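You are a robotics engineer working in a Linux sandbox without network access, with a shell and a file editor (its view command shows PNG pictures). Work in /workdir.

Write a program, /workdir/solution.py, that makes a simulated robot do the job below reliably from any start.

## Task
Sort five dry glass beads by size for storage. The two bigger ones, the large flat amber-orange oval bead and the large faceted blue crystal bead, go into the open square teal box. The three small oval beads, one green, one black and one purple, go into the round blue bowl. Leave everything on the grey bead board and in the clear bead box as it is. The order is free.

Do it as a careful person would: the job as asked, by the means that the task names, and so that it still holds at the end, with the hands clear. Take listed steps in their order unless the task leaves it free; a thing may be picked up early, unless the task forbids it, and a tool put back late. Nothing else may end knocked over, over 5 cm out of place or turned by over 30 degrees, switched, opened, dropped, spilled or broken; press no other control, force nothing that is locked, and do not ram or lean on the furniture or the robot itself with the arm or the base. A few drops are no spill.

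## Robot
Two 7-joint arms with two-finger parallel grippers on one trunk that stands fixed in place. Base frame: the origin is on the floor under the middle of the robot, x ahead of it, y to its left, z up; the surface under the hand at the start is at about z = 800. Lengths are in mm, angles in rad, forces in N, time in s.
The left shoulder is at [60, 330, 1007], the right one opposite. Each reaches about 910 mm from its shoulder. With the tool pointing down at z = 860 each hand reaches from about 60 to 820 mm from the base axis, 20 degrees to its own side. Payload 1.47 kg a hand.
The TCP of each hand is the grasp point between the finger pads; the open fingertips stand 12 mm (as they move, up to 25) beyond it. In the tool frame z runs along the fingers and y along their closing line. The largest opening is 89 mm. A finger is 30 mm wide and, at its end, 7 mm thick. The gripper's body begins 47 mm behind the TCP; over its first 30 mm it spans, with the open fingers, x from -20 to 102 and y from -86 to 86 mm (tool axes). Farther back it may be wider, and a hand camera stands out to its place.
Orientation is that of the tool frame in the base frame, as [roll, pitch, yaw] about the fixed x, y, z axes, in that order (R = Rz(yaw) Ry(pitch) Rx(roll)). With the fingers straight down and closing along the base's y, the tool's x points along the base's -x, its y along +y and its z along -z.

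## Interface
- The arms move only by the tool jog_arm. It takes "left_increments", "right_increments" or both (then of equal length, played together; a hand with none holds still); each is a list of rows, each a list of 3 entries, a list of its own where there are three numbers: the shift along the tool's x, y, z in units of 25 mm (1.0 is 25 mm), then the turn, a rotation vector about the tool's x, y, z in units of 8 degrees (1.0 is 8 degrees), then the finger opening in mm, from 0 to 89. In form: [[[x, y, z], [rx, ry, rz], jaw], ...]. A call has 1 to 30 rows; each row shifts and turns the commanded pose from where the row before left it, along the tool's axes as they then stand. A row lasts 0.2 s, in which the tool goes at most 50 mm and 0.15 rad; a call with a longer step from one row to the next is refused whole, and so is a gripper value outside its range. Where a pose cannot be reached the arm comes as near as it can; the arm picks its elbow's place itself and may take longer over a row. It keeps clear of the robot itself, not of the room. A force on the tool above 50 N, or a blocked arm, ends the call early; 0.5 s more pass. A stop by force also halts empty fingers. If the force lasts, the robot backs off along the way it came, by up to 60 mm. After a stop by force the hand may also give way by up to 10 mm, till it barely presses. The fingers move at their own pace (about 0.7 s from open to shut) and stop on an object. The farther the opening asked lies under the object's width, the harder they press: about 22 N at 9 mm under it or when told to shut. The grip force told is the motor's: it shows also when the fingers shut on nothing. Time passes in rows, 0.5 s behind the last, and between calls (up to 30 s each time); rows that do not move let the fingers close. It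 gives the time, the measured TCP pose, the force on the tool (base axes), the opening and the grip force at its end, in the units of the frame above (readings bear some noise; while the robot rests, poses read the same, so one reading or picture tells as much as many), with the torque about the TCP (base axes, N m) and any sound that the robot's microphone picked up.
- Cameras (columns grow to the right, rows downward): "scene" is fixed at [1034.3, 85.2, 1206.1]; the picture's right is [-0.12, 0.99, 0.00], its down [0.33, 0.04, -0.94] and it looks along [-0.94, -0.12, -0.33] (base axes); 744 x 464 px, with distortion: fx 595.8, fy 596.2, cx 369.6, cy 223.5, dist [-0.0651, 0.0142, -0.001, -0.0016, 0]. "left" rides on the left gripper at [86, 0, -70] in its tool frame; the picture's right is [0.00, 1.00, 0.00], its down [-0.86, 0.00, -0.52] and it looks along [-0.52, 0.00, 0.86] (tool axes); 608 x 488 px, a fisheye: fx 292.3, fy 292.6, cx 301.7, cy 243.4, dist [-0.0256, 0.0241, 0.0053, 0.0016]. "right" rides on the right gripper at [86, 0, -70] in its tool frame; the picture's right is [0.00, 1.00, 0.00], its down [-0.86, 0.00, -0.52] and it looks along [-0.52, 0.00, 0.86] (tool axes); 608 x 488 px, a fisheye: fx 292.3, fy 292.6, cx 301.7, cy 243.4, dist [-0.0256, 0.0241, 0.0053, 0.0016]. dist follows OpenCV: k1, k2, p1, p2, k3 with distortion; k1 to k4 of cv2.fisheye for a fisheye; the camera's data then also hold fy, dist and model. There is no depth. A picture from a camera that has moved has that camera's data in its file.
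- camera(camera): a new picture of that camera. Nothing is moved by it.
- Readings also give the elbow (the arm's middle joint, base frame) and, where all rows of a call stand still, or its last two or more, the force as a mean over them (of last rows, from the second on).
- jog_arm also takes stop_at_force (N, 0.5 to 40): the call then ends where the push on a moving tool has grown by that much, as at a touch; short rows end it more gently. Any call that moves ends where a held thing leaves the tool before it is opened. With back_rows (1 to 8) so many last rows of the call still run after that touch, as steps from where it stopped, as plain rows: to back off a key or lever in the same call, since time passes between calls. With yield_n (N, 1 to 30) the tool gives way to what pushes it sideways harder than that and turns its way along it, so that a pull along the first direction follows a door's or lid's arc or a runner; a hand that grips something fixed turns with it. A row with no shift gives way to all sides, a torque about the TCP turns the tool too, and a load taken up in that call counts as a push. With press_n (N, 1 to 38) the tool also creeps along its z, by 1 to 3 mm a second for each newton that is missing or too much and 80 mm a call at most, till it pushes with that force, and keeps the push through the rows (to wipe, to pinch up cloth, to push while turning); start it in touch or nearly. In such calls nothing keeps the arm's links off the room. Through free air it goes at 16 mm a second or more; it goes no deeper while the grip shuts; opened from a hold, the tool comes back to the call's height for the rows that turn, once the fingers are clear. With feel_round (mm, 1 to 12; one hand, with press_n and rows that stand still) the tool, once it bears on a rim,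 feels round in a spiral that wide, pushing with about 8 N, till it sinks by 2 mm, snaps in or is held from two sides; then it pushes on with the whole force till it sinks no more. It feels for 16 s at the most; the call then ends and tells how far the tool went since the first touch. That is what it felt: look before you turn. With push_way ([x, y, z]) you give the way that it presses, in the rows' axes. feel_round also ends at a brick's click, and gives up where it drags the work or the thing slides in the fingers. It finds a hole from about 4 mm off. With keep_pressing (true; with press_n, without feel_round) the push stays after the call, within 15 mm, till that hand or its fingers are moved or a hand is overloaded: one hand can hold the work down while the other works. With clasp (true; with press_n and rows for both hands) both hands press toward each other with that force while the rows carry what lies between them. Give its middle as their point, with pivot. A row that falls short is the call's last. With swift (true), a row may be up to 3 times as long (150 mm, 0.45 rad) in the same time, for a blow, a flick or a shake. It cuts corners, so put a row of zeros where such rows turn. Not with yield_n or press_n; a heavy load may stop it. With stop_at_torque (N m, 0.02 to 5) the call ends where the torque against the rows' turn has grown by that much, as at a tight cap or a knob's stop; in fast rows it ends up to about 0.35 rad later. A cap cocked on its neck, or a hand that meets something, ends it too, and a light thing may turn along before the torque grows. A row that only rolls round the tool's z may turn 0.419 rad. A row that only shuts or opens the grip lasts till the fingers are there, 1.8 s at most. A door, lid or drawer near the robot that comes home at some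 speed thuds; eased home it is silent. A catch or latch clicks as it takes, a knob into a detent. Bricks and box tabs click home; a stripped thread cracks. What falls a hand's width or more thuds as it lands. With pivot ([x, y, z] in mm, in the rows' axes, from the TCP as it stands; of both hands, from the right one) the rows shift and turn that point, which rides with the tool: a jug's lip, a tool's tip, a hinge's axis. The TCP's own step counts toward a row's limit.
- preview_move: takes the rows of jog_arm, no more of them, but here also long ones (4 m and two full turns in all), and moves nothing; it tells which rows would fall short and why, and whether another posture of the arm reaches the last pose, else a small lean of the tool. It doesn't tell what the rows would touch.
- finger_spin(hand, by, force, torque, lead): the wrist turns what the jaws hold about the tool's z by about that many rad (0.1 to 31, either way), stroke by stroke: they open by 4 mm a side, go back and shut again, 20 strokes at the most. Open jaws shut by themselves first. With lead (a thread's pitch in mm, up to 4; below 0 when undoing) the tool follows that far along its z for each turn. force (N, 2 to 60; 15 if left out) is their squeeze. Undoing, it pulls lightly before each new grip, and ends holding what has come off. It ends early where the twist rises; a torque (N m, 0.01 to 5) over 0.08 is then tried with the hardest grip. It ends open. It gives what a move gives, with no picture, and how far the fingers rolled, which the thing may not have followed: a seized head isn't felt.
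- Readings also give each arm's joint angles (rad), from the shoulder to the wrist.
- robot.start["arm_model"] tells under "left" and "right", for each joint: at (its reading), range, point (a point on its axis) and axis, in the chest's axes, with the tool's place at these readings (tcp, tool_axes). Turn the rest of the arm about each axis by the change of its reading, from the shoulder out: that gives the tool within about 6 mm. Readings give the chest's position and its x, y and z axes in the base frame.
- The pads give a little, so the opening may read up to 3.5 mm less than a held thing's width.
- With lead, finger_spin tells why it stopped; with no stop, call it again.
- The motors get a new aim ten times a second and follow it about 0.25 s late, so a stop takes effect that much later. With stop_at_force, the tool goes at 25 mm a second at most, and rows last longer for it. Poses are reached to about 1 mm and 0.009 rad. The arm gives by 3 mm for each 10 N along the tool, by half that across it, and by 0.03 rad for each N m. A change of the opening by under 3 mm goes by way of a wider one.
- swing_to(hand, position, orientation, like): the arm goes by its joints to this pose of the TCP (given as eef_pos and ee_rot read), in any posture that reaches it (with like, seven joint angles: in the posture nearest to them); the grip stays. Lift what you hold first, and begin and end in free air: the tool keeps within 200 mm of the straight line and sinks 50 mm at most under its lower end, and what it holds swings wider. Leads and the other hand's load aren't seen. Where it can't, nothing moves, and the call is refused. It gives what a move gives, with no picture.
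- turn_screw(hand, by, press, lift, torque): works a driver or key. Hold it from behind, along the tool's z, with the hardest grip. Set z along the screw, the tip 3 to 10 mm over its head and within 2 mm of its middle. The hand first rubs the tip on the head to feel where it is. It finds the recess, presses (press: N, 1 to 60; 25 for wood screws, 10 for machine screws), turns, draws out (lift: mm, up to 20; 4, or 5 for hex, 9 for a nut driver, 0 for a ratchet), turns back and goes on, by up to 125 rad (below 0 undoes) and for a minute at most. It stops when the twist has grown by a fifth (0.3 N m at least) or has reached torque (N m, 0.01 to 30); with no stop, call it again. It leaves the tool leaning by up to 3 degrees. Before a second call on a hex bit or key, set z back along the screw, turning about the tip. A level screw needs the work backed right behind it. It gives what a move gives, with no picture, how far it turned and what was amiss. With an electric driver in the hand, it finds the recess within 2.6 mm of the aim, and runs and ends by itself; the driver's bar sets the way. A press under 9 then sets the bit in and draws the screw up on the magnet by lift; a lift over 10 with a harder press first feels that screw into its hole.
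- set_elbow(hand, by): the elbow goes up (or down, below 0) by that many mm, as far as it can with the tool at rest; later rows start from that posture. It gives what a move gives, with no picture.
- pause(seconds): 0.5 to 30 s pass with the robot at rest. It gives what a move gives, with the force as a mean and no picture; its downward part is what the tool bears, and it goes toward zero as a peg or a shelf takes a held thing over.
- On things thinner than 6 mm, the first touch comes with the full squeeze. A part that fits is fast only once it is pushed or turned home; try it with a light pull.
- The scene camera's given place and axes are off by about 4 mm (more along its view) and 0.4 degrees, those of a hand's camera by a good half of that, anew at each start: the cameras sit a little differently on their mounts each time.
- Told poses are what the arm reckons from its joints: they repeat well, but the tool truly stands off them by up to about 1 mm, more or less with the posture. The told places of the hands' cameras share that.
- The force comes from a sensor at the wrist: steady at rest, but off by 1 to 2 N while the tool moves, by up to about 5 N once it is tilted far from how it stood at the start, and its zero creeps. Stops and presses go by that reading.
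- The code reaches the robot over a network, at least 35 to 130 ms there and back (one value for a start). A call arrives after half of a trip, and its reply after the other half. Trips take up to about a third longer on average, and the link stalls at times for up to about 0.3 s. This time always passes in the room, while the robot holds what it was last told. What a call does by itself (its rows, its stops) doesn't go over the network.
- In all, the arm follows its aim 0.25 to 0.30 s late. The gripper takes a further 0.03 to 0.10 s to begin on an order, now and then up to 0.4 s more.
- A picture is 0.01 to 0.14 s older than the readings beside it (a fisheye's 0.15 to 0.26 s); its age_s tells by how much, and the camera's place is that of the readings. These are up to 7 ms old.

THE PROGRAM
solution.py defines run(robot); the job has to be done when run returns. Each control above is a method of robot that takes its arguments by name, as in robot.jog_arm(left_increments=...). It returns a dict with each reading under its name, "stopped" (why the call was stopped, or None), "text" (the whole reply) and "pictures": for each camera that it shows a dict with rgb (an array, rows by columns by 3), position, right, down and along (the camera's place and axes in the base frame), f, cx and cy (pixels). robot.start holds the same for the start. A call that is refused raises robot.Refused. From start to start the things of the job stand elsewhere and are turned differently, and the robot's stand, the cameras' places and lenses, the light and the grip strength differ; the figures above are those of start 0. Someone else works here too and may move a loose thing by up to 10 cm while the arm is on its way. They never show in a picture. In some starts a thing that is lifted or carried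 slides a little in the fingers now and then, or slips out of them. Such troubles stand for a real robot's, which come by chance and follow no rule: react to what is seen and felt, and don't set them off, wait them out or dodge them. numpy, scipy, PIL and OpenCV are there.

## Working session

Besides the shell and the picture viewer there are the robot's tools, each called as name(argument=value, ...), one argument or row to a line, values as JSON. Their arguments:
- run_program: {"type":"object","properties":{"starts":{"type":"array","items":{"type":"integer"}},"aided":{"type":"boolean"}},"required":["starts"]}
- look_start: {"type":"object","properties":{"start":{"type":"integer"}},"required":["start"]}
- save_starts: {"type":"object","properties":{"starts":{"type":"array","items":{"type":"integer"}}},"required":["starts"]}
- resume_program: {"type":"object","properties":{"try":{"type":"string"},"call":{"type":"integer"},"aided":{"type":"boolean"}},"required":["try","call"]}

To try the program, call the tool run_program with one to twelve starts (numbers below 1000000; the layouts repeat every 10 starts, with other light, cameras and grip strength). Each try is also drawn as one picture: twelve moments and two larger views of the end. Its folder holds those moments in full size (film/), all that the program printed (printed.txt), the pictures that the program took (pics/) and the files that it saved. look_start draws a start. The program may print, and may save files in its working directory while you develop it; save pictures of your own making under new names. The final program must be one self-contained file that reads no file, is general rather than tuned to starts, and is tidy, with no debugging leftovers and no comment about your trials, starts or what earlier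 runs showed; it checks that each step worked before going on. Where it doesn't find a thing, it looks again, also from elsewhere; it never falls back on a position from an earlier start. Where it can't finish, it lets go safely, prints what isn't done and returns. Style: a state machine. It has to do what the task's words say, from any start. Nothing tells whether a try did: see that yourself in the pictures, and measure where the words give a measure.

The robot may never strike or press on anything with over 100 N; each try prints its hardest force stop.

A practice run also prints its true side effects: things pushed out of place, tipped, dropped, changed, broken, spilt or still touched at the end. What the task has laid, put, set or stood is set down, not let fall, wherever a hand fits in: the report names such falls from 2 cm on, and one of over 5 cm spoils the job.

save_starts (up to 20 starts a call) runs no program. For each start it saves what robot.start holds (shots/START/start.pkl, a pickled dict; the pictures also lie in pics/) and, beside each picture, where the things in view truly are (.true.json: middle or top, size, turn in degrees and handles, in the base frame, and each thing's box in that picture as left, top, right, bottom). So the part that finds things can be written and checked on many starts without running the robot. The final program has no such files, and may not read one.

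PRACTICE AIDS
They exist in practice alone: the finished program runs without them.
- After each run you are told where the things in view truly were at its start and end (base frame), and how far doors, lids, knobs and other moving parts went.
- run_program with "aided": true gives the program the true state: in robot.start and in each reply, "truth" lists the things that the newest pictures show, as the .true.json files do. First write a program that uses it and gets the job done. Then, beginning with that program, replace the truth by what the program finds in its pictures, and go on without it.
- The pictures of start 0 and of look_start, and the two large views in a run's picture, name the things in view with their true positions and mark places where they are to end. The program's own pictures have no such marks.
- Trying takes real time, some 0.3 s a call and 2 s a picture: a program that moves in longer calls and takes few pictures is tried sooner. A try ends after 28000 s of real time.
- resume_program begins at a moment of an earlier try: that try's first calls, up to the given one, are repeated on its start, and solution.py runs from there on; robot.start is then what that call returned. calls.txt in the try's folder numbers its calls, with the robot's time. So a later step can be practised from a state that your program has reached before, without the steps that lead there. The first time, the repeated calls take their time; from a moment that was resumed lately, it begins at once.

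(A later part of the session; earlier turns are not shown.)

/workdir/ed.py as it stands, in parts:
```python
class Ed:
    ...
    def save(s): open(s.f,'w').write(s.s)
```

run_program(
  starts=[3110,3221,3332,3443,3554,3665,3776,3887,3998,4109],
)

```text
start 3110: the program ran to its end; ended at 218 s after 129 calls; force stops 0; side effects: none; picture: runs/024_start3110/film.png
truly, at the start (base frame, mm): faceted crystal bead middle [406.0, 224.0, 807.0], turned -72.0 degrees; gift box middle [476.0, 62.0, 816.0], turned 172.0 degrees; flat oval glass bead middle [358.0, 185.0, 804.0], turned -109.0 degrees; oval bead middle [506.0, -104.0, 805.0], turned 80.0 degrees; bead bowl middle [352.0, 85.0, 821.0], turned 114.0 degrees; oval bead middle [307.0, -120.0, 805.0], turned -124.0 degrees; oval bead middle [394.0, -232.0, 805.0], turned -117.0 degrees; head pin middle [638.0, 50.0, 812.0], turned 105.0 degrees; packet of two rings middle [686.0, -61.0, 817.0], turned -138.0 degrees; flower glass bead middle [644.0, 54.0, 808.0], turned 18.0 degrees; foil glass bead middle [648.0, 68.0, 809.0], turned -98.0 degrees; resin pendant middle [575.0, -397.0, 808.0], turned -90.0 degrees; small heart bead middle [667.0, 51.0, 809.0], turned -20.0 degrees; bronze coin bead middle [664.0, 65.0, 806.0], turned -115.0 degrees; small bag of spacers middle [719.0, -45.0, 818.0], turned 180.0 degrees; heart bead middle [656.0, 81.0, 806.0], turned -82.0 degrees
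truly, at the end (base frame, mm): faceted crystal bead middle [478.0, 78.0, 810.0], turned 17.0 degrees; gift box middle [476.0, 62.0, 816.0], turned 172.0 degrees; flat oval glass bead middle [474.0, 48.0, 808.0], turned -94.0 degrees; oval bead middle [354.0, 75.0, 812.0], turned 83.0 degrees; bead bowl middle [353.0, 87.0, 821.0], turned 113.0 degrees; oval bead middle [356.0, 97.0, 812.0], turned -110.0 degrees; oval bead middle [337.0, 96.0, 813.0], turned -171.0 degrees; resin pendant middle [575.0, -397.0, 808.0], turned -90.0 degrees; pewter blank middle [575.0, -455.0, 806.0], turned -90.0 degrees; flower brooch middle [572.0, 545.0, 810.0], turned -90.0 degrees; resin pendant middle [625.0, -397.0, 808.0], turned -90.0 degrees; packet of blue beads middle [600.0, -525.0, 807.0], turned -90.0 degrees; finishing tray middle [600.0, -510.0, 806.0], turned -90.0 degrees; silver cuff middle [622.0, 485.0, 816.0], turned 180.0 degrees; pewter blank middle [625.0, -455.0, 806.0], turned -90.0 degrees; repair tray middle [600.0, 550.0, 807.0], turned -90.0 degrees
truly, parts that move: bead box lid turns from 0 (shut) to 180 (open) degrees: 180 at the start, 180 to 180 on the way, 180 at the end
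Done: the three small beads are in the bowl and the two big ones in the box.

start 3221: the program ran to its end; ended at 208 s after 128 calls; force stops 0; side effects: none; picture: runs/024_start3221/film.png
truly, at the start (base frame, mm): faceted crystal bead middle [491.0, 224.0, 807.0], turned 36.0 degrees; gift box middle [305.0, 223.0, 816.0], turned -143.0 degrees; flat oval glass bead middle [421.0, 221.0, 804.0], turned 99.0 degrees; oval bead middle [461.0, -134.0, 805.0], turned 139.0 degrees; bead bowl middle [359.0, 66.0, 821.0], turned 179.0 degrees; oval bead middle [397.0, -122.0, 805.0], turned -96.0 degrees; oval bead middle [447.0, -288.0, 805.0], turned -27.0 degrees; resin pendant middle [575.0, -347.0, 808.0], turned -90.0 degrees; packet of two rings middle [686.0, -11.0, 817.0], turned -138.0 degrees; resin pendant middle [625.0, -347.0, 808.0], turned -90.0 degrees; flower glass bead middle [644.0, 104.0, 808.0], turned 18.0 degrees; foil glass bead middle [648.0, 118.0, 809.0], turned -98.0 degrees; barrel bead middle [711.0, -127.0, 807.0], turned -20.0 degrees
truly, at the end (base frame, mm): faceted crystal bead middle [297.0, 233.0, 810.0], turned 77.0 degrees; gift box middle [305.0, 223.0, 816.0], turned -143.0 degrees; flat oval glass bead middle [315.0, 211.0, 808.0], turned 126.0 degrees; oval bead middle [356.0, 81.0, 812.0], turned 78.0 degrees; bead bowl middle [358.0, 66.0, 821.0], turned -179.0 degrees; oval bead middle [354.0, 59.0, 812.0], turned -98.0 degrees; oval bead middle [367.0, 65.0, 812.0], turned -2.0 degrees; pewter blank middle [575.0, -405.0, 806.0], turned -90.0 degrees; resin pendant middle [575.0, -347.0, 808.0], turned -90.0 degrees; packet of blue beads middle [600.0, -475.0, 807.0], turned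 -90.0 degrees; finishing tray middle [600.0, -460.0, 806.0], turned -90.0 degrees; pewter blank middle [625.0, -405.0, 806.0], turned -90.0 degrees; packet of pink beads middle [600.0, -550.0, 807.0], turned -90.0 degrees; flower brooch middle [572.0, 595.0, 810.0], turned -90.0 degrees; silver cuff middle [622.0, 535.0, 816.0], turned 180.0 degrees; repair tray middle [600.0, 600.0, 807.0], turned -90.0 degrees
Done: the three small beads are in the bowl and the two big ones in the box.

start 3332: the program ran to its end; ended at 248 s after 144 calls; force stops 0; side effects: none; picture: runs/024_start3332/film.png
truly, at the start (base frame, mm): faceted crystal bead middle [617.0, 270.0, 807.0], turned -171.0 degrees; gift box middle [575.0, -6.0, 816.0], turned 84.0 degrees; flat oval glass bead middle [425.0, 231.0, 804.0], turned 86.0 degrees; oval bead middle [614.0, -179.0, 805.0], turned -103.0 degrees; bead bowl middle [445.0, 53.0, 821.0], turned -110.0 degrees; oval bead middle [453.0, -217.0, 805.0], turned -94.0 degrees; oval bead middle [566.0, -284.0, 805.0], turned 125.0 degrees
truly, at the end (base frame, mm): faceted crystal bead middle [577.0, 15.0, 810.0], turned -137.0 degrees; gift box middle [575.0, -6.0, 816.0], turned 84.0 degrees; flat oval glass bead middle [572.0, -19.0, 808.0], turned 90.0 degrees; oval bead middle [445.0, 44.0, 812.0], turned -97.0 degrees; bead bowl middle [446.0, 54.0, 821.0], turned -111.0 degrees; oval bead middle [447.0, 68.0, 812.0], turned -98.0 degrees; oval bead middle [433.0, 58.0, 812.0], turned -143.0 degrees; resin pendant middle [675.0, -447.0, 808.0], turned -90.0 degrees; flower brooch middle [672.0, 495.0, 810.0], turned -90.0 degrees; pewter blank middle [675.0, -505.0, 806.0], turned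 -90.0 degrees; repair tray middle [700.0, 500.0, 807.0], turned -90.0 degrees; silver cuff middle [722.0, 435.0, 816.0], turned 180.0 degrees; resin pendant middle [725.0, -447.0, 808.0], turned -90.0 degrees; gold bangle middle [700.0, 565.0, 810.0], turned -90.0 degrees; packet of blue beads middle [700.0, -575.0, 807.0], turned -90.0 degrees; finishing tray middle [700.0, -560.0, 806.0], turned -90.0 degrees
Done: the three small beads are in the bowl and the two big ones in the box.

start 3443: the program ran to its end; ended at 222 s after 129 calls; force stops 0; side effects: none; picture: runs/024_start3443/film.png
truly, at the start (base frame, mm): faceted crystal bead middle [571.0, 242.0, 807.0], turned -25.0 degrees; gift box middle [403.0, 2.0, 816.0], turned -24.0 degrees; flat oval glass bead middle [405.0, 262.0, 804.0], turned 170.0 degrees; oval bead middle [475.0, -106.0, 805.0], turned -81.0 degrees; bead bowl middle [535.0, 19.0, 821.0], turned -11.0 degrees; oval bead middle [418.0, -127.0, 805.0], turned 34.0 degrees; oval bead middle [470.0, -283.0, 805.0], turned -71.0 degrees
truly, at the end (base frame, mm): faceted crystal bead middle [408.0, 12.0, 810.0], turned 40.0 degrees; gift box middle [403.0, 2.0, 816.0], turned -24.0 degrees; flat oval glass bead middle [397.0, -11.0, 808.0], turned -119.0 degrees; oval bead middle [528.0, 10.0, 812.0], turned -124.0 degrees; bead bowl middle [536.0, 17.0, 821.0], turned -14.0 degrees; oval bead middle [548.0, 26.0, 812.0], turned 38.0 degrees; oval bead middle [533.0, 38.0, 814.0], turned -2.0 degrees; resin pendant middle [625.0, -397.0, 808.0], turned -90.0 degrees; pewter blank middle [625.0, -455.0, 806.0], turned -90.0 degrees; packet of blue beads middle [650.0, -525.0, 807.0], turned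 -90.0 degrees; resin pendant middle [675.0, -397.0, 808.0], turned -90.0 degrees; finishing tray middle [650.0, -510.0, 806.0], turned -90.0 degrees; pewter blank middle [675.0, -455.0, 806.0], turned -90.0 degrees; repair tray middle [650.0, 550.0, 807.0], turned -90.0 degrees; packet of pink beads middle [650.0, -600.0, 807.0], turned -90.0 degrees
Done: the three small beads are in the bowl and the two big ones in the box.

start 3554: the program ran to its end; ended at 232 s after 143 calls; force stops 0; side effects: none; picture: runs/024_start3554/film.png
truly, at the start (base frame, mm): faceted crystal bead middle [522.0, 281.0, 807.0], turned 20.0 degrees; gift box middle [396.0, 70.0, 816.0], turned 61.0 degrees; flat oval glass bead middle [384.0, 183.0, 804.0], turned -43.0 degrees; oval bead middle [538.0, -175.0, 805.0], turned -100.0 degrees; bead bowl middle [535.0, -9.0, 821.0], turned 90.0 degrees; oval bead middle [507.0, -216.0, 805.0], turned 158.0 degrees; oval bead middle [570.0, -254.0, 805.0], turned -168.0 degrees; resin pendant middle [625.0, -447.0, 808.0], turned -90.0 degrees; packet of two rings middle [736.0, -111.0, 817.0], turned -138.0 degrees; head pin middle [688.0, 0.0, 812.0], turned 105.0 degrees
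truly, at the end (base frame, mm): faceted crystal bead middle [381.0, 76.0, 810.0], turned 99.0 degrees; gift box middle [396.0, 70.0, 816.0], turned 61.0 degrees; flat oval glass bead middle [407.0, 63.0, 808.0], turned -29.0 degrees; oval bead middle [520.0, -4.0, 812.0], turned 177.0 degrees; bead bowl middle [533.0, -7.0, 821.0], turned 85.0 degrees; oval bead middle [546.0, -17.0, 812.0], turned 157.0 degrees; oval bead middle [544.0, -1.0, 812.0], turned -156.0 degrees; resin pendant middle [625.0, -447.0, 808.0], turned -90.0 degrees; flower brooch middle [622.0, 495.0, 810.0], turned -90.0 degrees; pewter blank middle [625.0, -505.0, 806.0], turned -90.0 degrees; silver cuff middle [672.0, 435.0, 816.0], turned 180.0 degrees; repair tray middle [650.0, 500.0, 807.0], turned -90.0 degrees; resin pendant middle [675.0, -447.0, 808.0], turned -90.0 degrees; gold bangle middle [650.0, 565.0, 810.0], turned -90.0 degrees; pewter blank middle [675.0, -505.0, 806.0], turned -90.0 degrees; packet of blue beads middle [650.0, -575.0, 807.0], turned -90.0 degrees
Done: the three small beads are in the bowl and the two big ones in the box.

start 3665: the program ran to its end; ended at 220 s after 129 calls; force stops 0; side effects: none; picture: runs/024_start3665/film.png
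truly, at the start (base frame, mm): faceted crystal bead middle [630.0, 275.0, 807.0], turned 41.0 degrees; gift box middle [426.0, 92.0, 816.0], turned 39.0 degrees; flat oval glass bead middle [564.0, 290.0, 804.0], turned -71.0 degrees; oval bead middle [580.0, -150.0, 805.0], turned -90.0 degrees; bead bowl middle [584.0, -46.0, 821.0], turned 12.0 degrees; oval bead middle [506.0, -166.0, 805.0], turned 78.0 degrees; oval bead middle [627.0, -297.0, 805.0], turned 36.0 degrees
truly, at the end (base frame, mm): faceted crystal bead middle [418.0, 103.0, 810.0], turned 79.0 degrees; gift box middle [426.0, 92.0, 816.0], turned 39.0 degrees; flat oval glass bead middle [436.0, 79.0, 808.0], turned -48.0 degrees; oval bead middle [590.0, -31.0, 812.0], turned -91.0 degrees; bead bowl middle [587.0, -45.0, 821.0], turned 11.0 degrees; oval bead middle [590.0, -56.0, 812.0], turned 82.0 degrees; oval bead middle [577.0, -37.0, 813.0], turned 13.0 degrees; resin pendant middle [675.0, -397.0, 808.0], turned -90.0 degrees; pewter blank middle [675.0, -455.0, 806.0], turned -90.0 degrees; flower brooch middle [672.0, 545.0, 810.0], turned -90.0 degrees; packet of blue beads middle [700.0, -525.0, 807.0], turned -90.0 degrees; finishing tray middle [700.0, -510.0, 806.0], turned -90.0 degrees; resin pendant middle [725.0, -397.0, 808.0], turned -90.0 degrees; pewter blank middle [725.0, -455.0, 806.0], turned -90.0 degrees; silver cuff middle [722.0, 485.0, 816.0], turned 180.0 degrees; repair tray middle [700.0, 550.0, 807.0], turned -90.0 degrees
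Done: the three small beads are in the bowl and the two big ones in the box.

start 3776: the program ran to its end; ended at 233 s after 135 calls; force stops 0; side effects: none; picture: runs/024_start3776/film.png
truly, at the start (base frame, mm): faceted crystal bead middle [470.0, 201.0, 807.0], turned -118.0 degrees; gift box middle [310.0, -45.0, 816.0], turned 170.0 degrees; flat oval glass bead middle [296.0, 152.0, 804.0], turned 69.0 degrees; oval bead middle [444.0, -193.0, 805.0], turned -122.0 degrees; bead bowl middle [417.0, 84.0, 821.0], turned 39.0 degrees; oval bead middle [374.0, -215.0, 805.0], turned 12.0 degrees; oval bead middle [462.0, -368.0, 805.0], turned 92.0 degrees
truly, at the end (base frame, mm): faceted crystal bead middle [312.0, -25.0, 810.0], turned -142.0 degrees; gift box middle [310.0, -45.0, 816.0], turned 170.0 degrees; flat oval glass bead middle [306.0, -59.0, 808.0], turned 112.0 degrees; oval bead middle [432.0, 80.0, 812.0], turned -122.0 degrees; bead bowl middle [420.0, 85.0, 821.0], turned 35.0 degrees; oval bead middle [402.0, 90.0, 812.0], turned 9.0 degrees; oval bead middle [415.0, 86.0, 814.0], turned 175.0 degrees; resin pendant middle [575.0, -447.0, 808.0], turned -90.0 degrees; pewter blank middle [575.0, -505.0, 806.0], turned -90.0 degrees; silver cuff middle [622.0, 435.0, 816.0], turned 180.0 degrees; repair tray middle [600.0, 500.0, 807.0], turned -90.0 degrees; resin pendant middle [625.0, -447.0, 808.0], turned -90.0 degrees; pewter blank middle [625.0, -505.0, 806.0], turned -90.0 degrees; finishing tray middle [600.0, -560.0, 806.0], turned -90.0 degrees; packet of blue beads middle [600.0, -575.0, 807.0], turned -90.0 degrees; packet of pink beads middle [600.0, -650.0, 807.0], turned -90.0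 degrees
truly, parts that move: bead box lid turns from 0 (shut) to 180 (open) degrees: 180 at the start, 180 to 180 on the way, 180 at the end
Done: the three small beads are in the bowl and the two big ones in the box.

start 3887: the program ran to its end; ended at 227 s after 129 calls; force stops 0; side effects: none; picture: runs/024_start3887/film.png
truly, at the start (base frame, mm): faceted crystal bead middle [505.0, 297.0, 807.0], turned -76.0 degrees; gift box middle [509.0, 14.0, 816.0], turned 152.0 degrees; flat oval glass bead middle [424.0, 330.0, 804.0], turned 35.0 degrees; oval bead middle [555.0, -141.0, 805.0], turned 103.0 degrees; bead bowl middle [367.0, -39.0, 821.0], turned -128.0 degrees; oval bead middle [383.0, -170.0, 805.0], turned -64.0 degrees; oval bead middle [529.0, -239.0, 805.0], turned -70.0 degrees; head pin middle [688.0, 50.0, 812.0], turned 105.0 degrees; foil glass bead middle [698.0, 68.0, 809.0], turned -98.0 degrees; flower glass bead middle [694.0, 54.0, 808.0], turned 18.0 degrees; heart bead middle [706.0, 81.0, 806.0], turned -82.0 degrees; bronze coin bead middle [714.0, 65.0, 806.0], turned -115.0 degrees; spiral bead middle [726.0, 63.0, 806.0], turned -90.0 degrees; long packet of beads middle [753.0, 211.0, 803.0], turned -87.0 degrees; small heart bead middle [717.0, 51.0, 809.0], turned -20.0 degrees; oval clasp middle [766.0, 83.0, 813.0], turned -85.0 degrees
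truly, at the end (base frame, mm): faceted crystal bead middle [523.0, 27.0, 810.0], turned 38.0 degrees; gift box middle [509.0, 14.0, 816.0], turned 152.0 degrees; flat oval glass bead middle [503.0, 1.0, 808.0], turned 68.0 degrees; oval bead middle [368.0, -50.0, 812.0], turned 106.0 degrees; bead bowl middle [367.0, -38.0, 821.0], turned -128.0 degrees; oval bead middle [361.0, -25.0, 812.0], turned -62.0 degrees; oval bead middle [378.0, -20.0, 814.0], turned 34.0 degrees; resin pendant middle [625.0, -397.0, 808.0], turned -90.0 degrees; pewter blank middle [625.0, -455.0, 806.0], turned -90.0 degrees; flower brooch middle [622.0, 545.0, 810.0], turned -90.0 degrees; packet of blue beads middle [650.0, -525.0, 807.0], turned -90.0 degrees; resin pendant middle [675.0, -397.0, 808.0], turned -90.0 degrees; finishing tray middle [650.0, -510.0, 806.0], turned -90.0 degrees; silver cuff middle [672.0, 485.0, 816.0], turned 180.0 degrees; pewter blank middle [675.0, -455.0, 806.0], turned -90.0 degrees; repair tray middle [650.0, 550.0, 807.0], turned -90.0 degrees
Done: the three small beads are in the bowl and the two big ones in the box.

start 3998: the program ran to its end; ended at 248 s after 142 calls; force stops 0; side effects: none; picture: runs/024_start3998/film.png
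truly, at the start (base frame, mm): faceted crystal bead middle [464.0, 242.0, 807.0], turned 9.0 degrees; gift box middle [478.0, 71.0, 816.0], turned -47.0 degrees; flat oval glass bead middle [423.0, 320.0, 804.0], turned 8.0 degrees; oval bead middle [526.0, -88.0, 805.0], turned -158.0 degrees; bead bowl middle [341.0, 79.0, 821.0], turned -116.0 degrees; oval bead middle [424.0, -59.0, 805.0], turned 89.0 degrees; oval bead middle [466.0, -223.0, 805.0], turned -159.0 degrees; resin pendant middle [575.0, -347.0, 808.0], turned -90.0 degrees; resin pendant middle [625.0, -347.0, 808.0], turned -90.0 degrees; pewter blank middle [575.0, -405.0, 806.0], turned -90.0 degrees; packet of two rings middle [686.0, -11.0, 817.0], turned -138.0 degrees; pewter blank middle [625.0, -405.0, 806.0], turned -90.0 degrees; head pin middle [638.0, 100.0, 812.0], turned 105.0 degrees; foil glass bead middle [648.0, 118.0, 809.0], turned -98.0 degrees; flower glass bead middle [644.0, 104.0, 808.0], turned 18.0 degrees; heart bead middle [656.0, 131.0, 806.0], turned -82.0 degrees
truly, at the end (base frame, mm): faceted crystal bead middle [486.0, 80.0, 810.0], turned -5.0 degrees; gift box middle [478.0, 71.0, 816.0], turned -47.0 degrees; flat oval glass bead middle [467.0, 61.0, 808.0], turned 45.0 degrees; oval bead middle [340.0, 70.0, 812.0], turned -110.0 degrees; bead bowl middle [342.0, 80.0, 821.0], turned -119.0 degrees; oval bead middle [344.0, 91.0, 812.0], turned 94.0 degrees; oval bead middle [363.0, 72.0, 814.0], turned -147.0 degrees; pewter blank middle [575.0, -405.0, 806.0], turned -90.0 degrees; resin pendant middle [575.0, -347.0, 808.0], turned -90.0 degrees; packet of blue beads middle [600.0, -475.0, 807.0], turned -90.0 degrees; finishing tray middle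 [600.0, -460.0, 806.0], turned -90.0 degrees; pewter blank middle [625.0, -405.0, 806.0], turned -90.0 degrees; packet of pink beads middle [600.0, -550.0, 807.0], turned -90.0 degrees; repair tray middle [600.0, 600.0, 807.0], turned -90.0 degrees; long packet of beads middle [703.0, 261.0, 803.0], turned -87.0 degrees; freshly tied bangle middle [730.0, -480.0, 804.0], turned 180.0 degrees
truly, parts that move: bead box lid turns from 0 (shut) to 180 (open) degrees: 180 at the start, 180 to 180 on the way, 180 at the end
Done: the three small beads are in the bowl and the two big ones in the box.

start 4109: the program ran to its end; ended at 218 s after 129 calls; force stops 0; side effects: none; picture: runs/024_start4109/film.png
truly, at the start (base frame, mm): faceted crystal bead middle [612.0, 274.0, 807.0], turned -179.0 degrees; gift box middle [480.0, 124.0, 816.0], turned -164.0 degrees; flat oval glass bead middle [512.0, 227.0, 804.0], turned 48.0 degrees; oval bead middle [571.0, -104.0, 805.0], turned 90.0 degrees; bead bowl middle [504.0, -9.0, 821.0], turned 172.0 degrees; oval bead middle [393.0, -144.0, 805.0], turned -16.0 degrees; oval bead middle [534.0, -244.0, 805.0], turned 137.0 degrees
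truly, at the end (base frame, mm): faceted crystal bead middle [496.0, 128.0, 810.0], turned 171.0 degrees; gift box middle [480.0, 124.0, 816.0], turned -164.0 degrees; flat oval glass bead middle [465.0, 119.0, 808.0], turned 21.0 degrees; oval bead middle [494.0, -8.0, 812.0], turned -178.0 degrees; bead bowl middle [505.0, -8.0, 821.0], turned 174.0 degrees; oval bead middle [516.0, -9.0, 812.0], turned -15.0 degrees; oval bead middle [504.0, -23.0, 812.0], turned 76.0 degrees; resin pendant middle [675.0, -397.0, 808.0], turned -90.0 degrees; pewter blank middle [675.0, -455.0, 806.0], turned -90.0 degrees; flower brooch middle [672.0, 545.0, 810.0], turned -90.0 degrees; packet of blue beads middle [700.0, -525.0, 807.0], turned -90.0 degrees; finishing tray middle [700.0, -510.0, 806.0], turned -90.0 degrees; resin pendant middle [725.0, -397.0, 808.0], turned -90.0 degrees; pewter blank middle [725.0, -455.0, 806.0], turned -90.0 degrees; silver cuff middle [722.0, 485.0, 816.0], turned -180.0 degrees; repair tray middle [700.0, 550.0, 807.0], turned -90.0 degrees
Done: the three small beads are in the bowl and the two big ones in the box.
```

```bash
cd /workdir && cmp core.py solution.py && echo same && for d in runs/024_*; do echo -n "$d $(ls $d/pics/*.png | wc -l) "; awk '{printf "%s", ($4=="camera")?"C":"."}' $d/calls.txt; echo; done; cat mont.py; ls runs/024_start3332/pics | head -80
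```

```text
same
runs/024_start3110 34 ..C.CC.C..C.C........C.C......C.C.C........C.C......C.C.C........C.C......C..C.C........C.C......C.C.C............C.C......C.C.C.
runs/024_start3221 34 ..C.CC.C..C.C........C.C......C.C.C........C.C......C.C.C........C.C......C..C.C........C.C......C.C.C...........C.C......C.C.C.
runs/024_start3332 38 ..C.CC.C..C.C........C.C......C.C.C........C.C......C.C.C........C.C.C.C........C.C......C..C.C........C.C......C.C.C............C.C......C.C.C.
runs/024_start3443 34 ..C.CC.C..C.C........C.C......C.C.C........C.C......C.C.C........C.C......C..C.C........C.C......C.C.C............C.C......C.C.C.
runs/024_start3554 37 ..C.CC.C..C.C........C.C.C........C.C......C.C.C........C.C......C.C.C........C.C......C..C.C........C.C......C.C.C............C.C......C.C.C..
runs/024_start3665 34 ..C.CC.C..C.C........C.C......C.C.C........C.C......C.C.C........C.C......C..C.C........C.C......C.C.C...........C.C......C.C..C.
runs/024_start3776 37 ..C.CC.C..C.C.C.C.C........C.C......C.C.C........C.C......C.C.C........C.C......C..C.C........C.C......C.C.C............C.C......C.C.C.
runs/024_start3887 34 ..C.CC.C..C.C........C.C......C.C.C........C.C......C.C.C........C.C......C..C.C........C.C......C.C.C............C.C......C.C.C.
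runs/024_start3998 37 ..C.CC.C..C.C........C.C......C.C.C........C.C......C.C.C........C.C......C..C.C........C.C.C........C.C......C.C.C............C.C......C.C.C.
runs/024_start4109 34 ..C.CC.C..C.C........C.C......C.C.C........C.C......C.C.C........C.C......C..C.C........C.C......C.C.C............C.C......C.C.C.
import sys,cv2,numpy as np
# mont.py out cols files...
out,cols,fs=sys.argv[1],int(sys.argv[2]),sys.argv[3:]
ims=[cv2.imread(f) for f in fs]
for im,f in zip(ims,fs): cv2.putText(im,f.split('/')[-1],(5,20),0,0.6,(0,0,255),2)
while len(ims)%cols: ims.append(np.zeros_like(ims[0]))
cv2.imwrite(out,np.vstack([np.hstack(ims[i:i+cols]) for i in range(0,len(ims),cols)]))
000_left.json
000_left.png
000_right.json
000_right.png
000_scene.json
000_scene.png
003_right.json
003_right.png
006_right.json
006_right.png
007_left.json
007_left.png
010_left.json
010_left.png
014_right.json
014_right.png
017_right.json
017_right.png
028_right.json
028_right.png
030_right.json
030_right.png
039_right.json
039_right.png
042_right.json
042_right.png
044_right.json
044_right.png
055_right.json
055_right.png
058_right.json
058_right.png
066_right.json
066_right.png
069_right.json
069_right.png
071_right.json
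071_right.png
082_right.json
082_right.png
085_right.json
085_right.png
087_right.json
087_right.png
090_right.json
090_right.png
101_right.json
101_right.png
103_right.json
103_right.png
111_right.json
111_right.png
115_left.json
115_left.png
117_left.json
117_left.png
128_left.json
128_left.png
130_left.json
130_left.png
138_left.json
138_left.png
140_left.json
140_left.png
143_left.json
143_left.png
157_left.json
157_left.png
159_left.json
159_left.png
167_left.json
167_left.png
169_left.json
169_left.png
172_left.json
172_left.png
```

```bash
cd /workdir && cat > endmont.py <<'EOF'
import glob, sys, re
from PIL import Image, ImageDraw
dirs = sorted(glob.glob(sys.argv[1]))
W = 300
sheet = Image.new("RGB", (W*5, (W+0)*2*((len(dirs)+4)//5)), "white")
for i, d in enumerate(dirs):
    pics = sorted(glob.glob(d + "/pics/*.png"))[-2:]
    for j, p in enumerate(pics):
        im = Image.open(p).convert("RGB").crop((182, 60, 422, 300)).resize((W, W), Image.LANCZOS)
        ImageDraw.Draw(im).text((4, 4), d.split("_")[-1], fill="red")
        sheet.paste(im, ((i % 5)*W, ((i//5)*2 + j)*W))
sheet.save(sys.argv[2])
EOF
python3 endmont.py 'runs/024_*' /workdir/end024.png && echo ok
```

```text
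ok
```

View /workdir/end024.png

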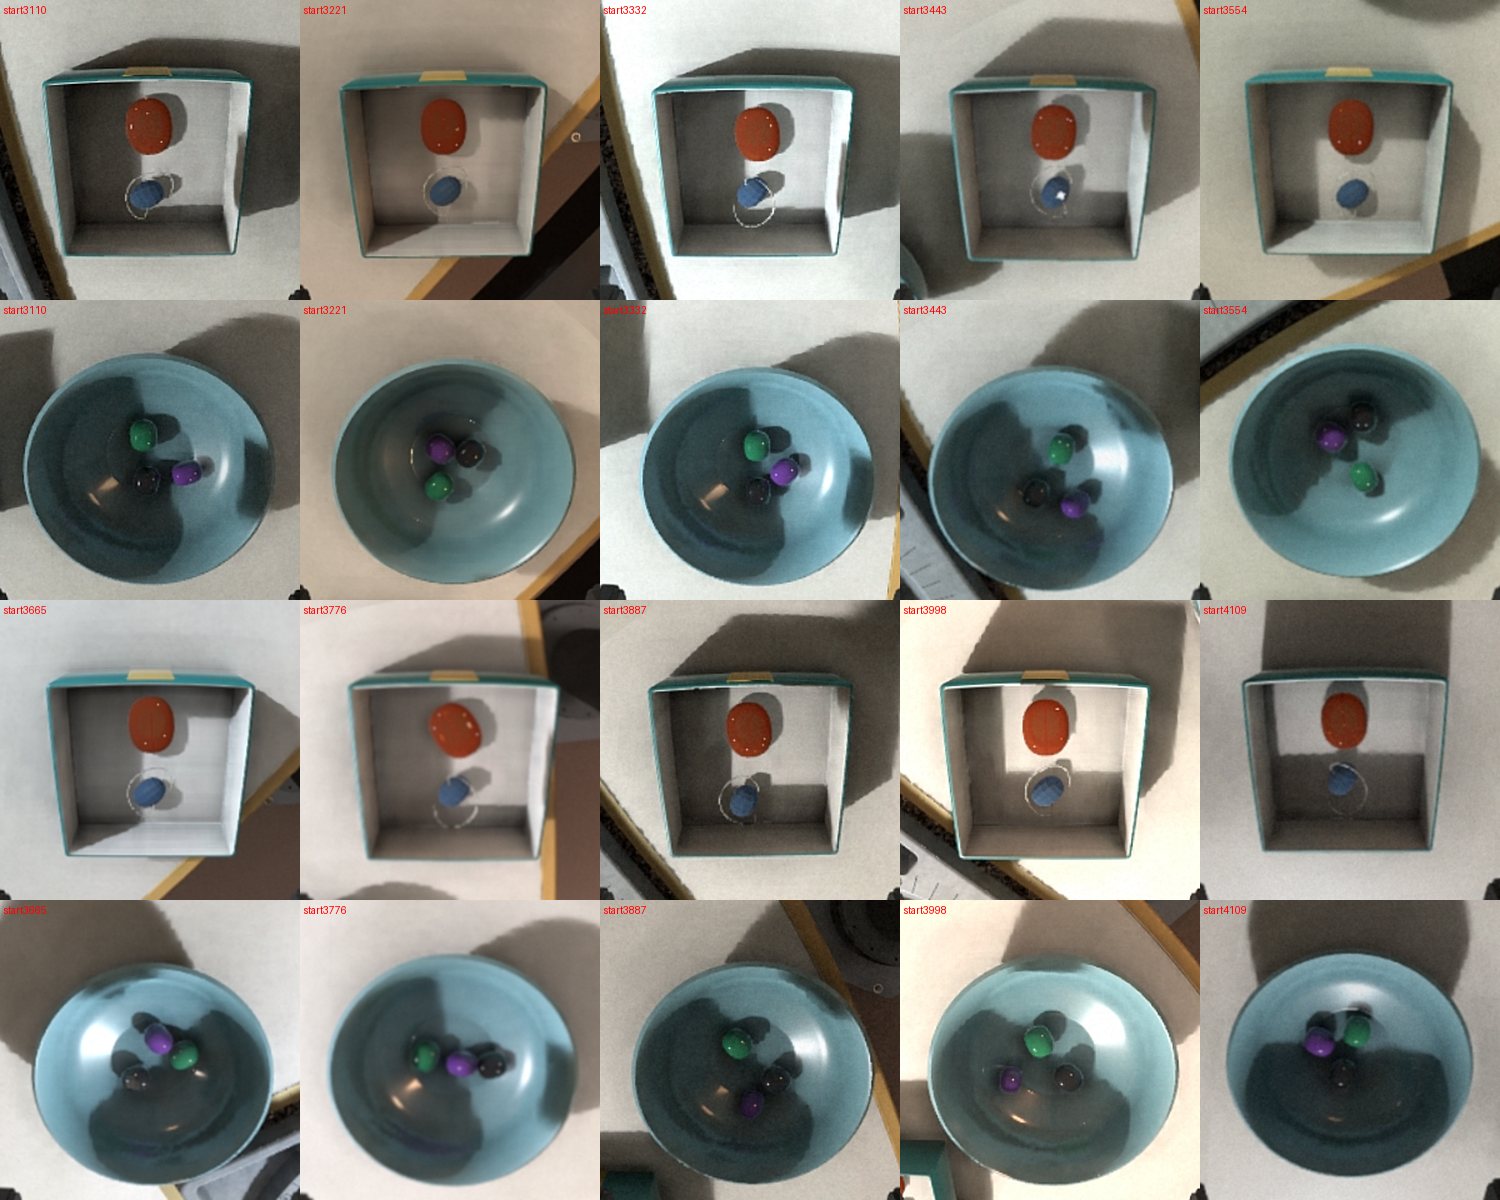

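```bash
cd /workdir && for s in 3332 3554 3776 3998; do echo $s; ls runs/024_start$s/pics/*.png | xargs -n1 basename | tr '\n' ' '; echo; done
```

```text
3332
000_left.png 000_right.png 000_scene.png 003_right.png 006_right.png 007_left.png 010_left.png 014_right.png 017_right.png 028_right.png 030_right.png 039_right.png 042_right.png 044_right.png 055_right.png 058_right.png 066_right.png 069_right.png 071_right.png 082_right.png 085_right.png 087_right.png 090_right.png 101_right.png 103_right.png 111_right.png 115_left.png 117_left.png 128_left.png 130_left.png 138_left.png 140_left.png 143_left.png 157_left.png 159_left.png 167_left.png 169_left.png 172_left.png 
3554
000_left.png 000_right.png 000_scene.png 003_right.png 006_right.png 007_left.png 010_left.png 014_right.png 016_right.png 028_right.png 030_right.png 033_right.png 044_right.png 046_right.png 055_right.png 058_right.png 060_right.png 071_right.png 074_right.png 082_right.png 085_right.png 087_right.png 098_right.png 101_right.png 109_right.png 113_left.png 115_left.png 126_left.png 128_left.png 136_left.png 139_left.png 141_left.png 156_left.png 158_left.png 166_left.png 168_left.png 170_left.png 
3776
000_left.png 000_right.png 000_scene.png 003_right.png 006_right.png 007_left.png 009_left.png 014_right.png 016_right.png 018_right.png 021_right.png 023_right.png 035_right.png 037_right.png 046_right.png 049_right.png 051_right.png 062_right.png 065_right.png 073_right.png 076_right.png 078_right.png 090_right.png 092_right.png 101_right.png 105_left.png 107_left.png 118_left.png 120_left.png 128_left.png 131_left.png 133_left.png 148_left.png 150_left.png 158_left.png 160_left.png 162_left.png 
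3998
000_left.png 000_right.png 000_scene.png 003_right.png 006_right.png 007_left.png 010_left.png 014_right.png 017_right.png 028_right.png 031_right.png 039_right.png 042_right.png 044_right.png 056_right.png 058_right.png 067_right.png 070_right.png 072_right.png 083_right.png 086_right.png 094_right.png 098_left.png 100_left.png 111_left.png 113_left.png 116_left.png 126_left.png 128_left.png 136_left.png 139_left.png 141_left.png 156_left.png 158_left.png 166_left.png 168_left.png 170_left.png 
```

```bash
cd /workdir && P=runs/024_start && python3 mont.py ev024a.png 4 ${P}3332/pics/071_right.png ${P}3332/pics/082_right.png ${P}3332/pics/085_right.png ${P}3332/pics/090_right.png ${P}3554/pics/016_right.png ${P}3554/pics/028_right.png ${P}3554/pics/030_right.png ${P}3554/pics/033_right.png && python3 mont.py ev024b.png 4 ${P}3776/pics/014_right.png ${P}3776/pics/016_right.png ${P}3776/pics/018_right.png ${P}3776/pics/021_right.png ${P}3998/pics/100_left.png ${P}3998/pics/111_left.png ${P}3998/pics/113_left.png ${P}3998/pics/116_left.png && python3 -c "
from PIL import Image
for n in 'ab':
    im=Image.open(f'ev024{n}.png'); im.resize((1824,732)).save(f'ev024{n}.png')
"; sed -n 56,75p ${P}3332/calls.txt
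```

```text
56 97.7 s jog_arm
57 97.7 s camera
58 99.8 s jog_arm
59 102.7 s jog_arm
60 104.9 s jog_arm
61 105.7 s jog_arm
62 107.1 s jog_arm
63 108.8 s jog_arm
64 110.6 s jog_arm
65 112.2 s jog_arm
66 112.3 s camera
67 116.2 s jog_arm
68 116.3 s camera
69 120.6 s jog_arm
70 120.6 s camera
71 122.8 s jog_arm
72 122.9 s camera
73 124.9 s jog_arm
74 127.8 s jog_arm
75 130.0 s jog_arm
```

View /workdir/ev024a.png

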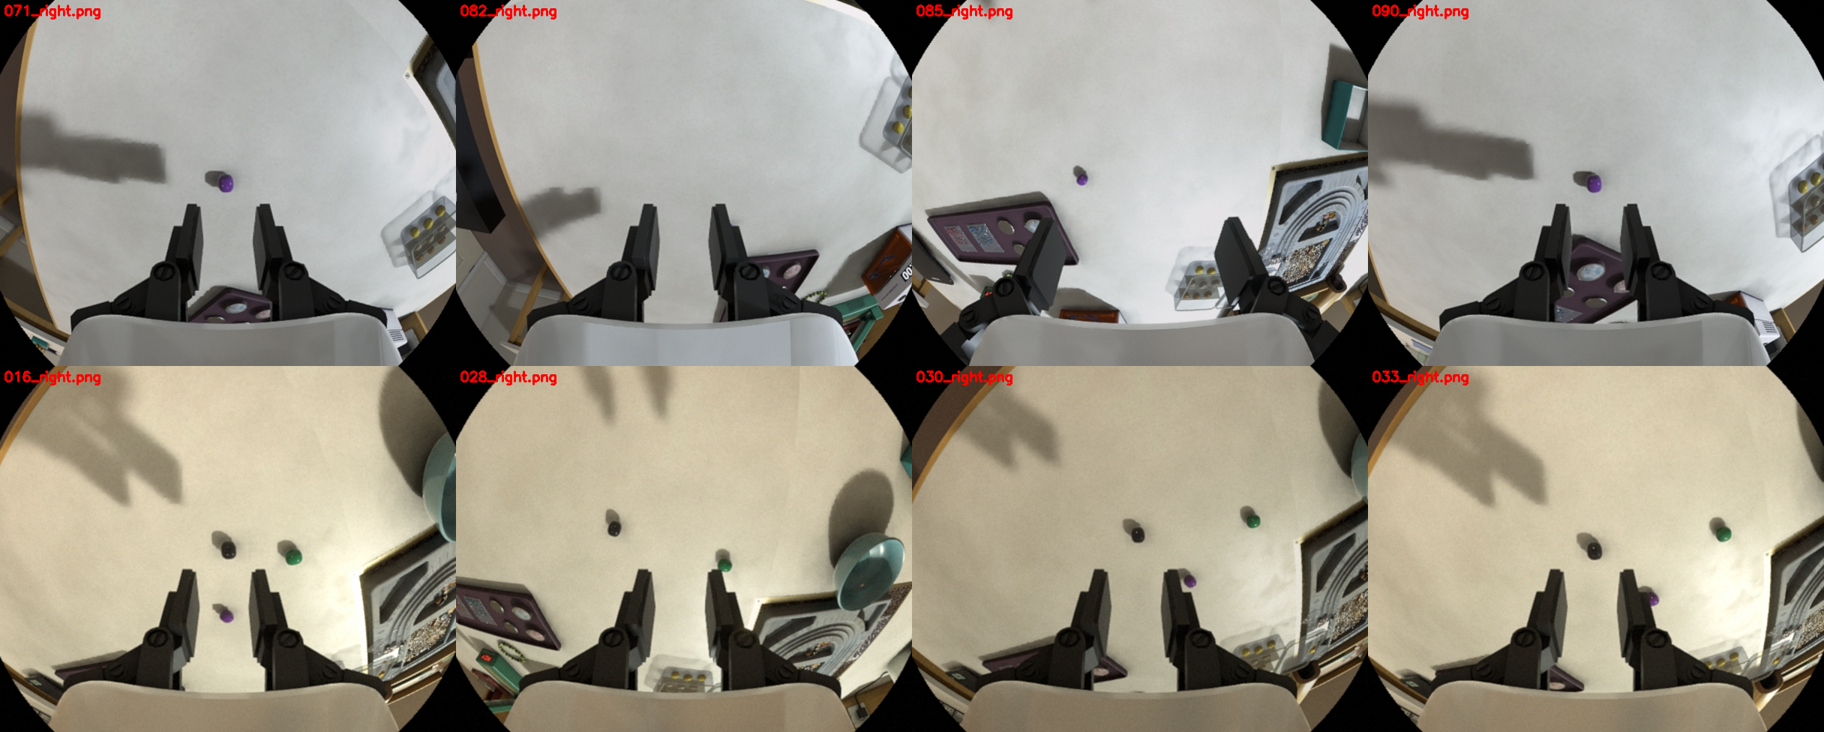

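View /workdir/ev024b.png

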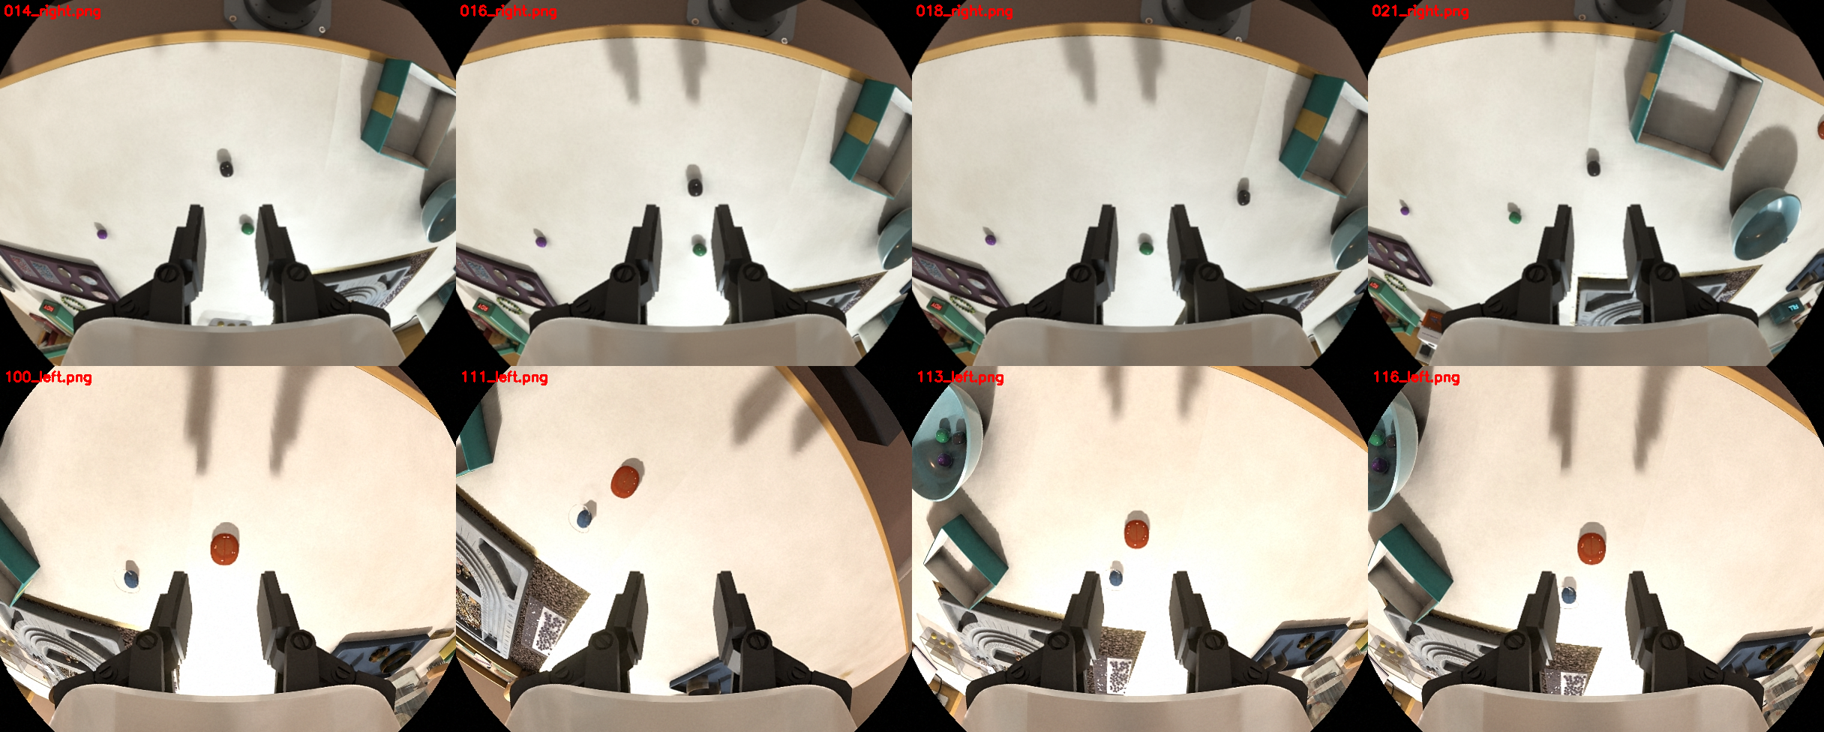

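```bash
cd /workdir && cmp core.py solution.py && python3 -m py_compile solution.py && echo compiles; grep -nE "open\(|imread|imwrite|pickle|truth|np\.load|np\.save|sleep" solution.py; grep -n "print(" solution.py; cat runs/024_*/printed.txt | sort | uniq -c; cp solution.py final_v7.py
```

```text
compiles
887:                print(f"The robot refused a call: {reason}")
894:                print(f"Not done: the {kind.name} bead was not seen in the {kind.goal}.")
896:            print("Done: the three small beads are in the bowl and the two big ones in the box.")
     10 Done: the three small beads are in the bowl and the two big ones in the box.
```

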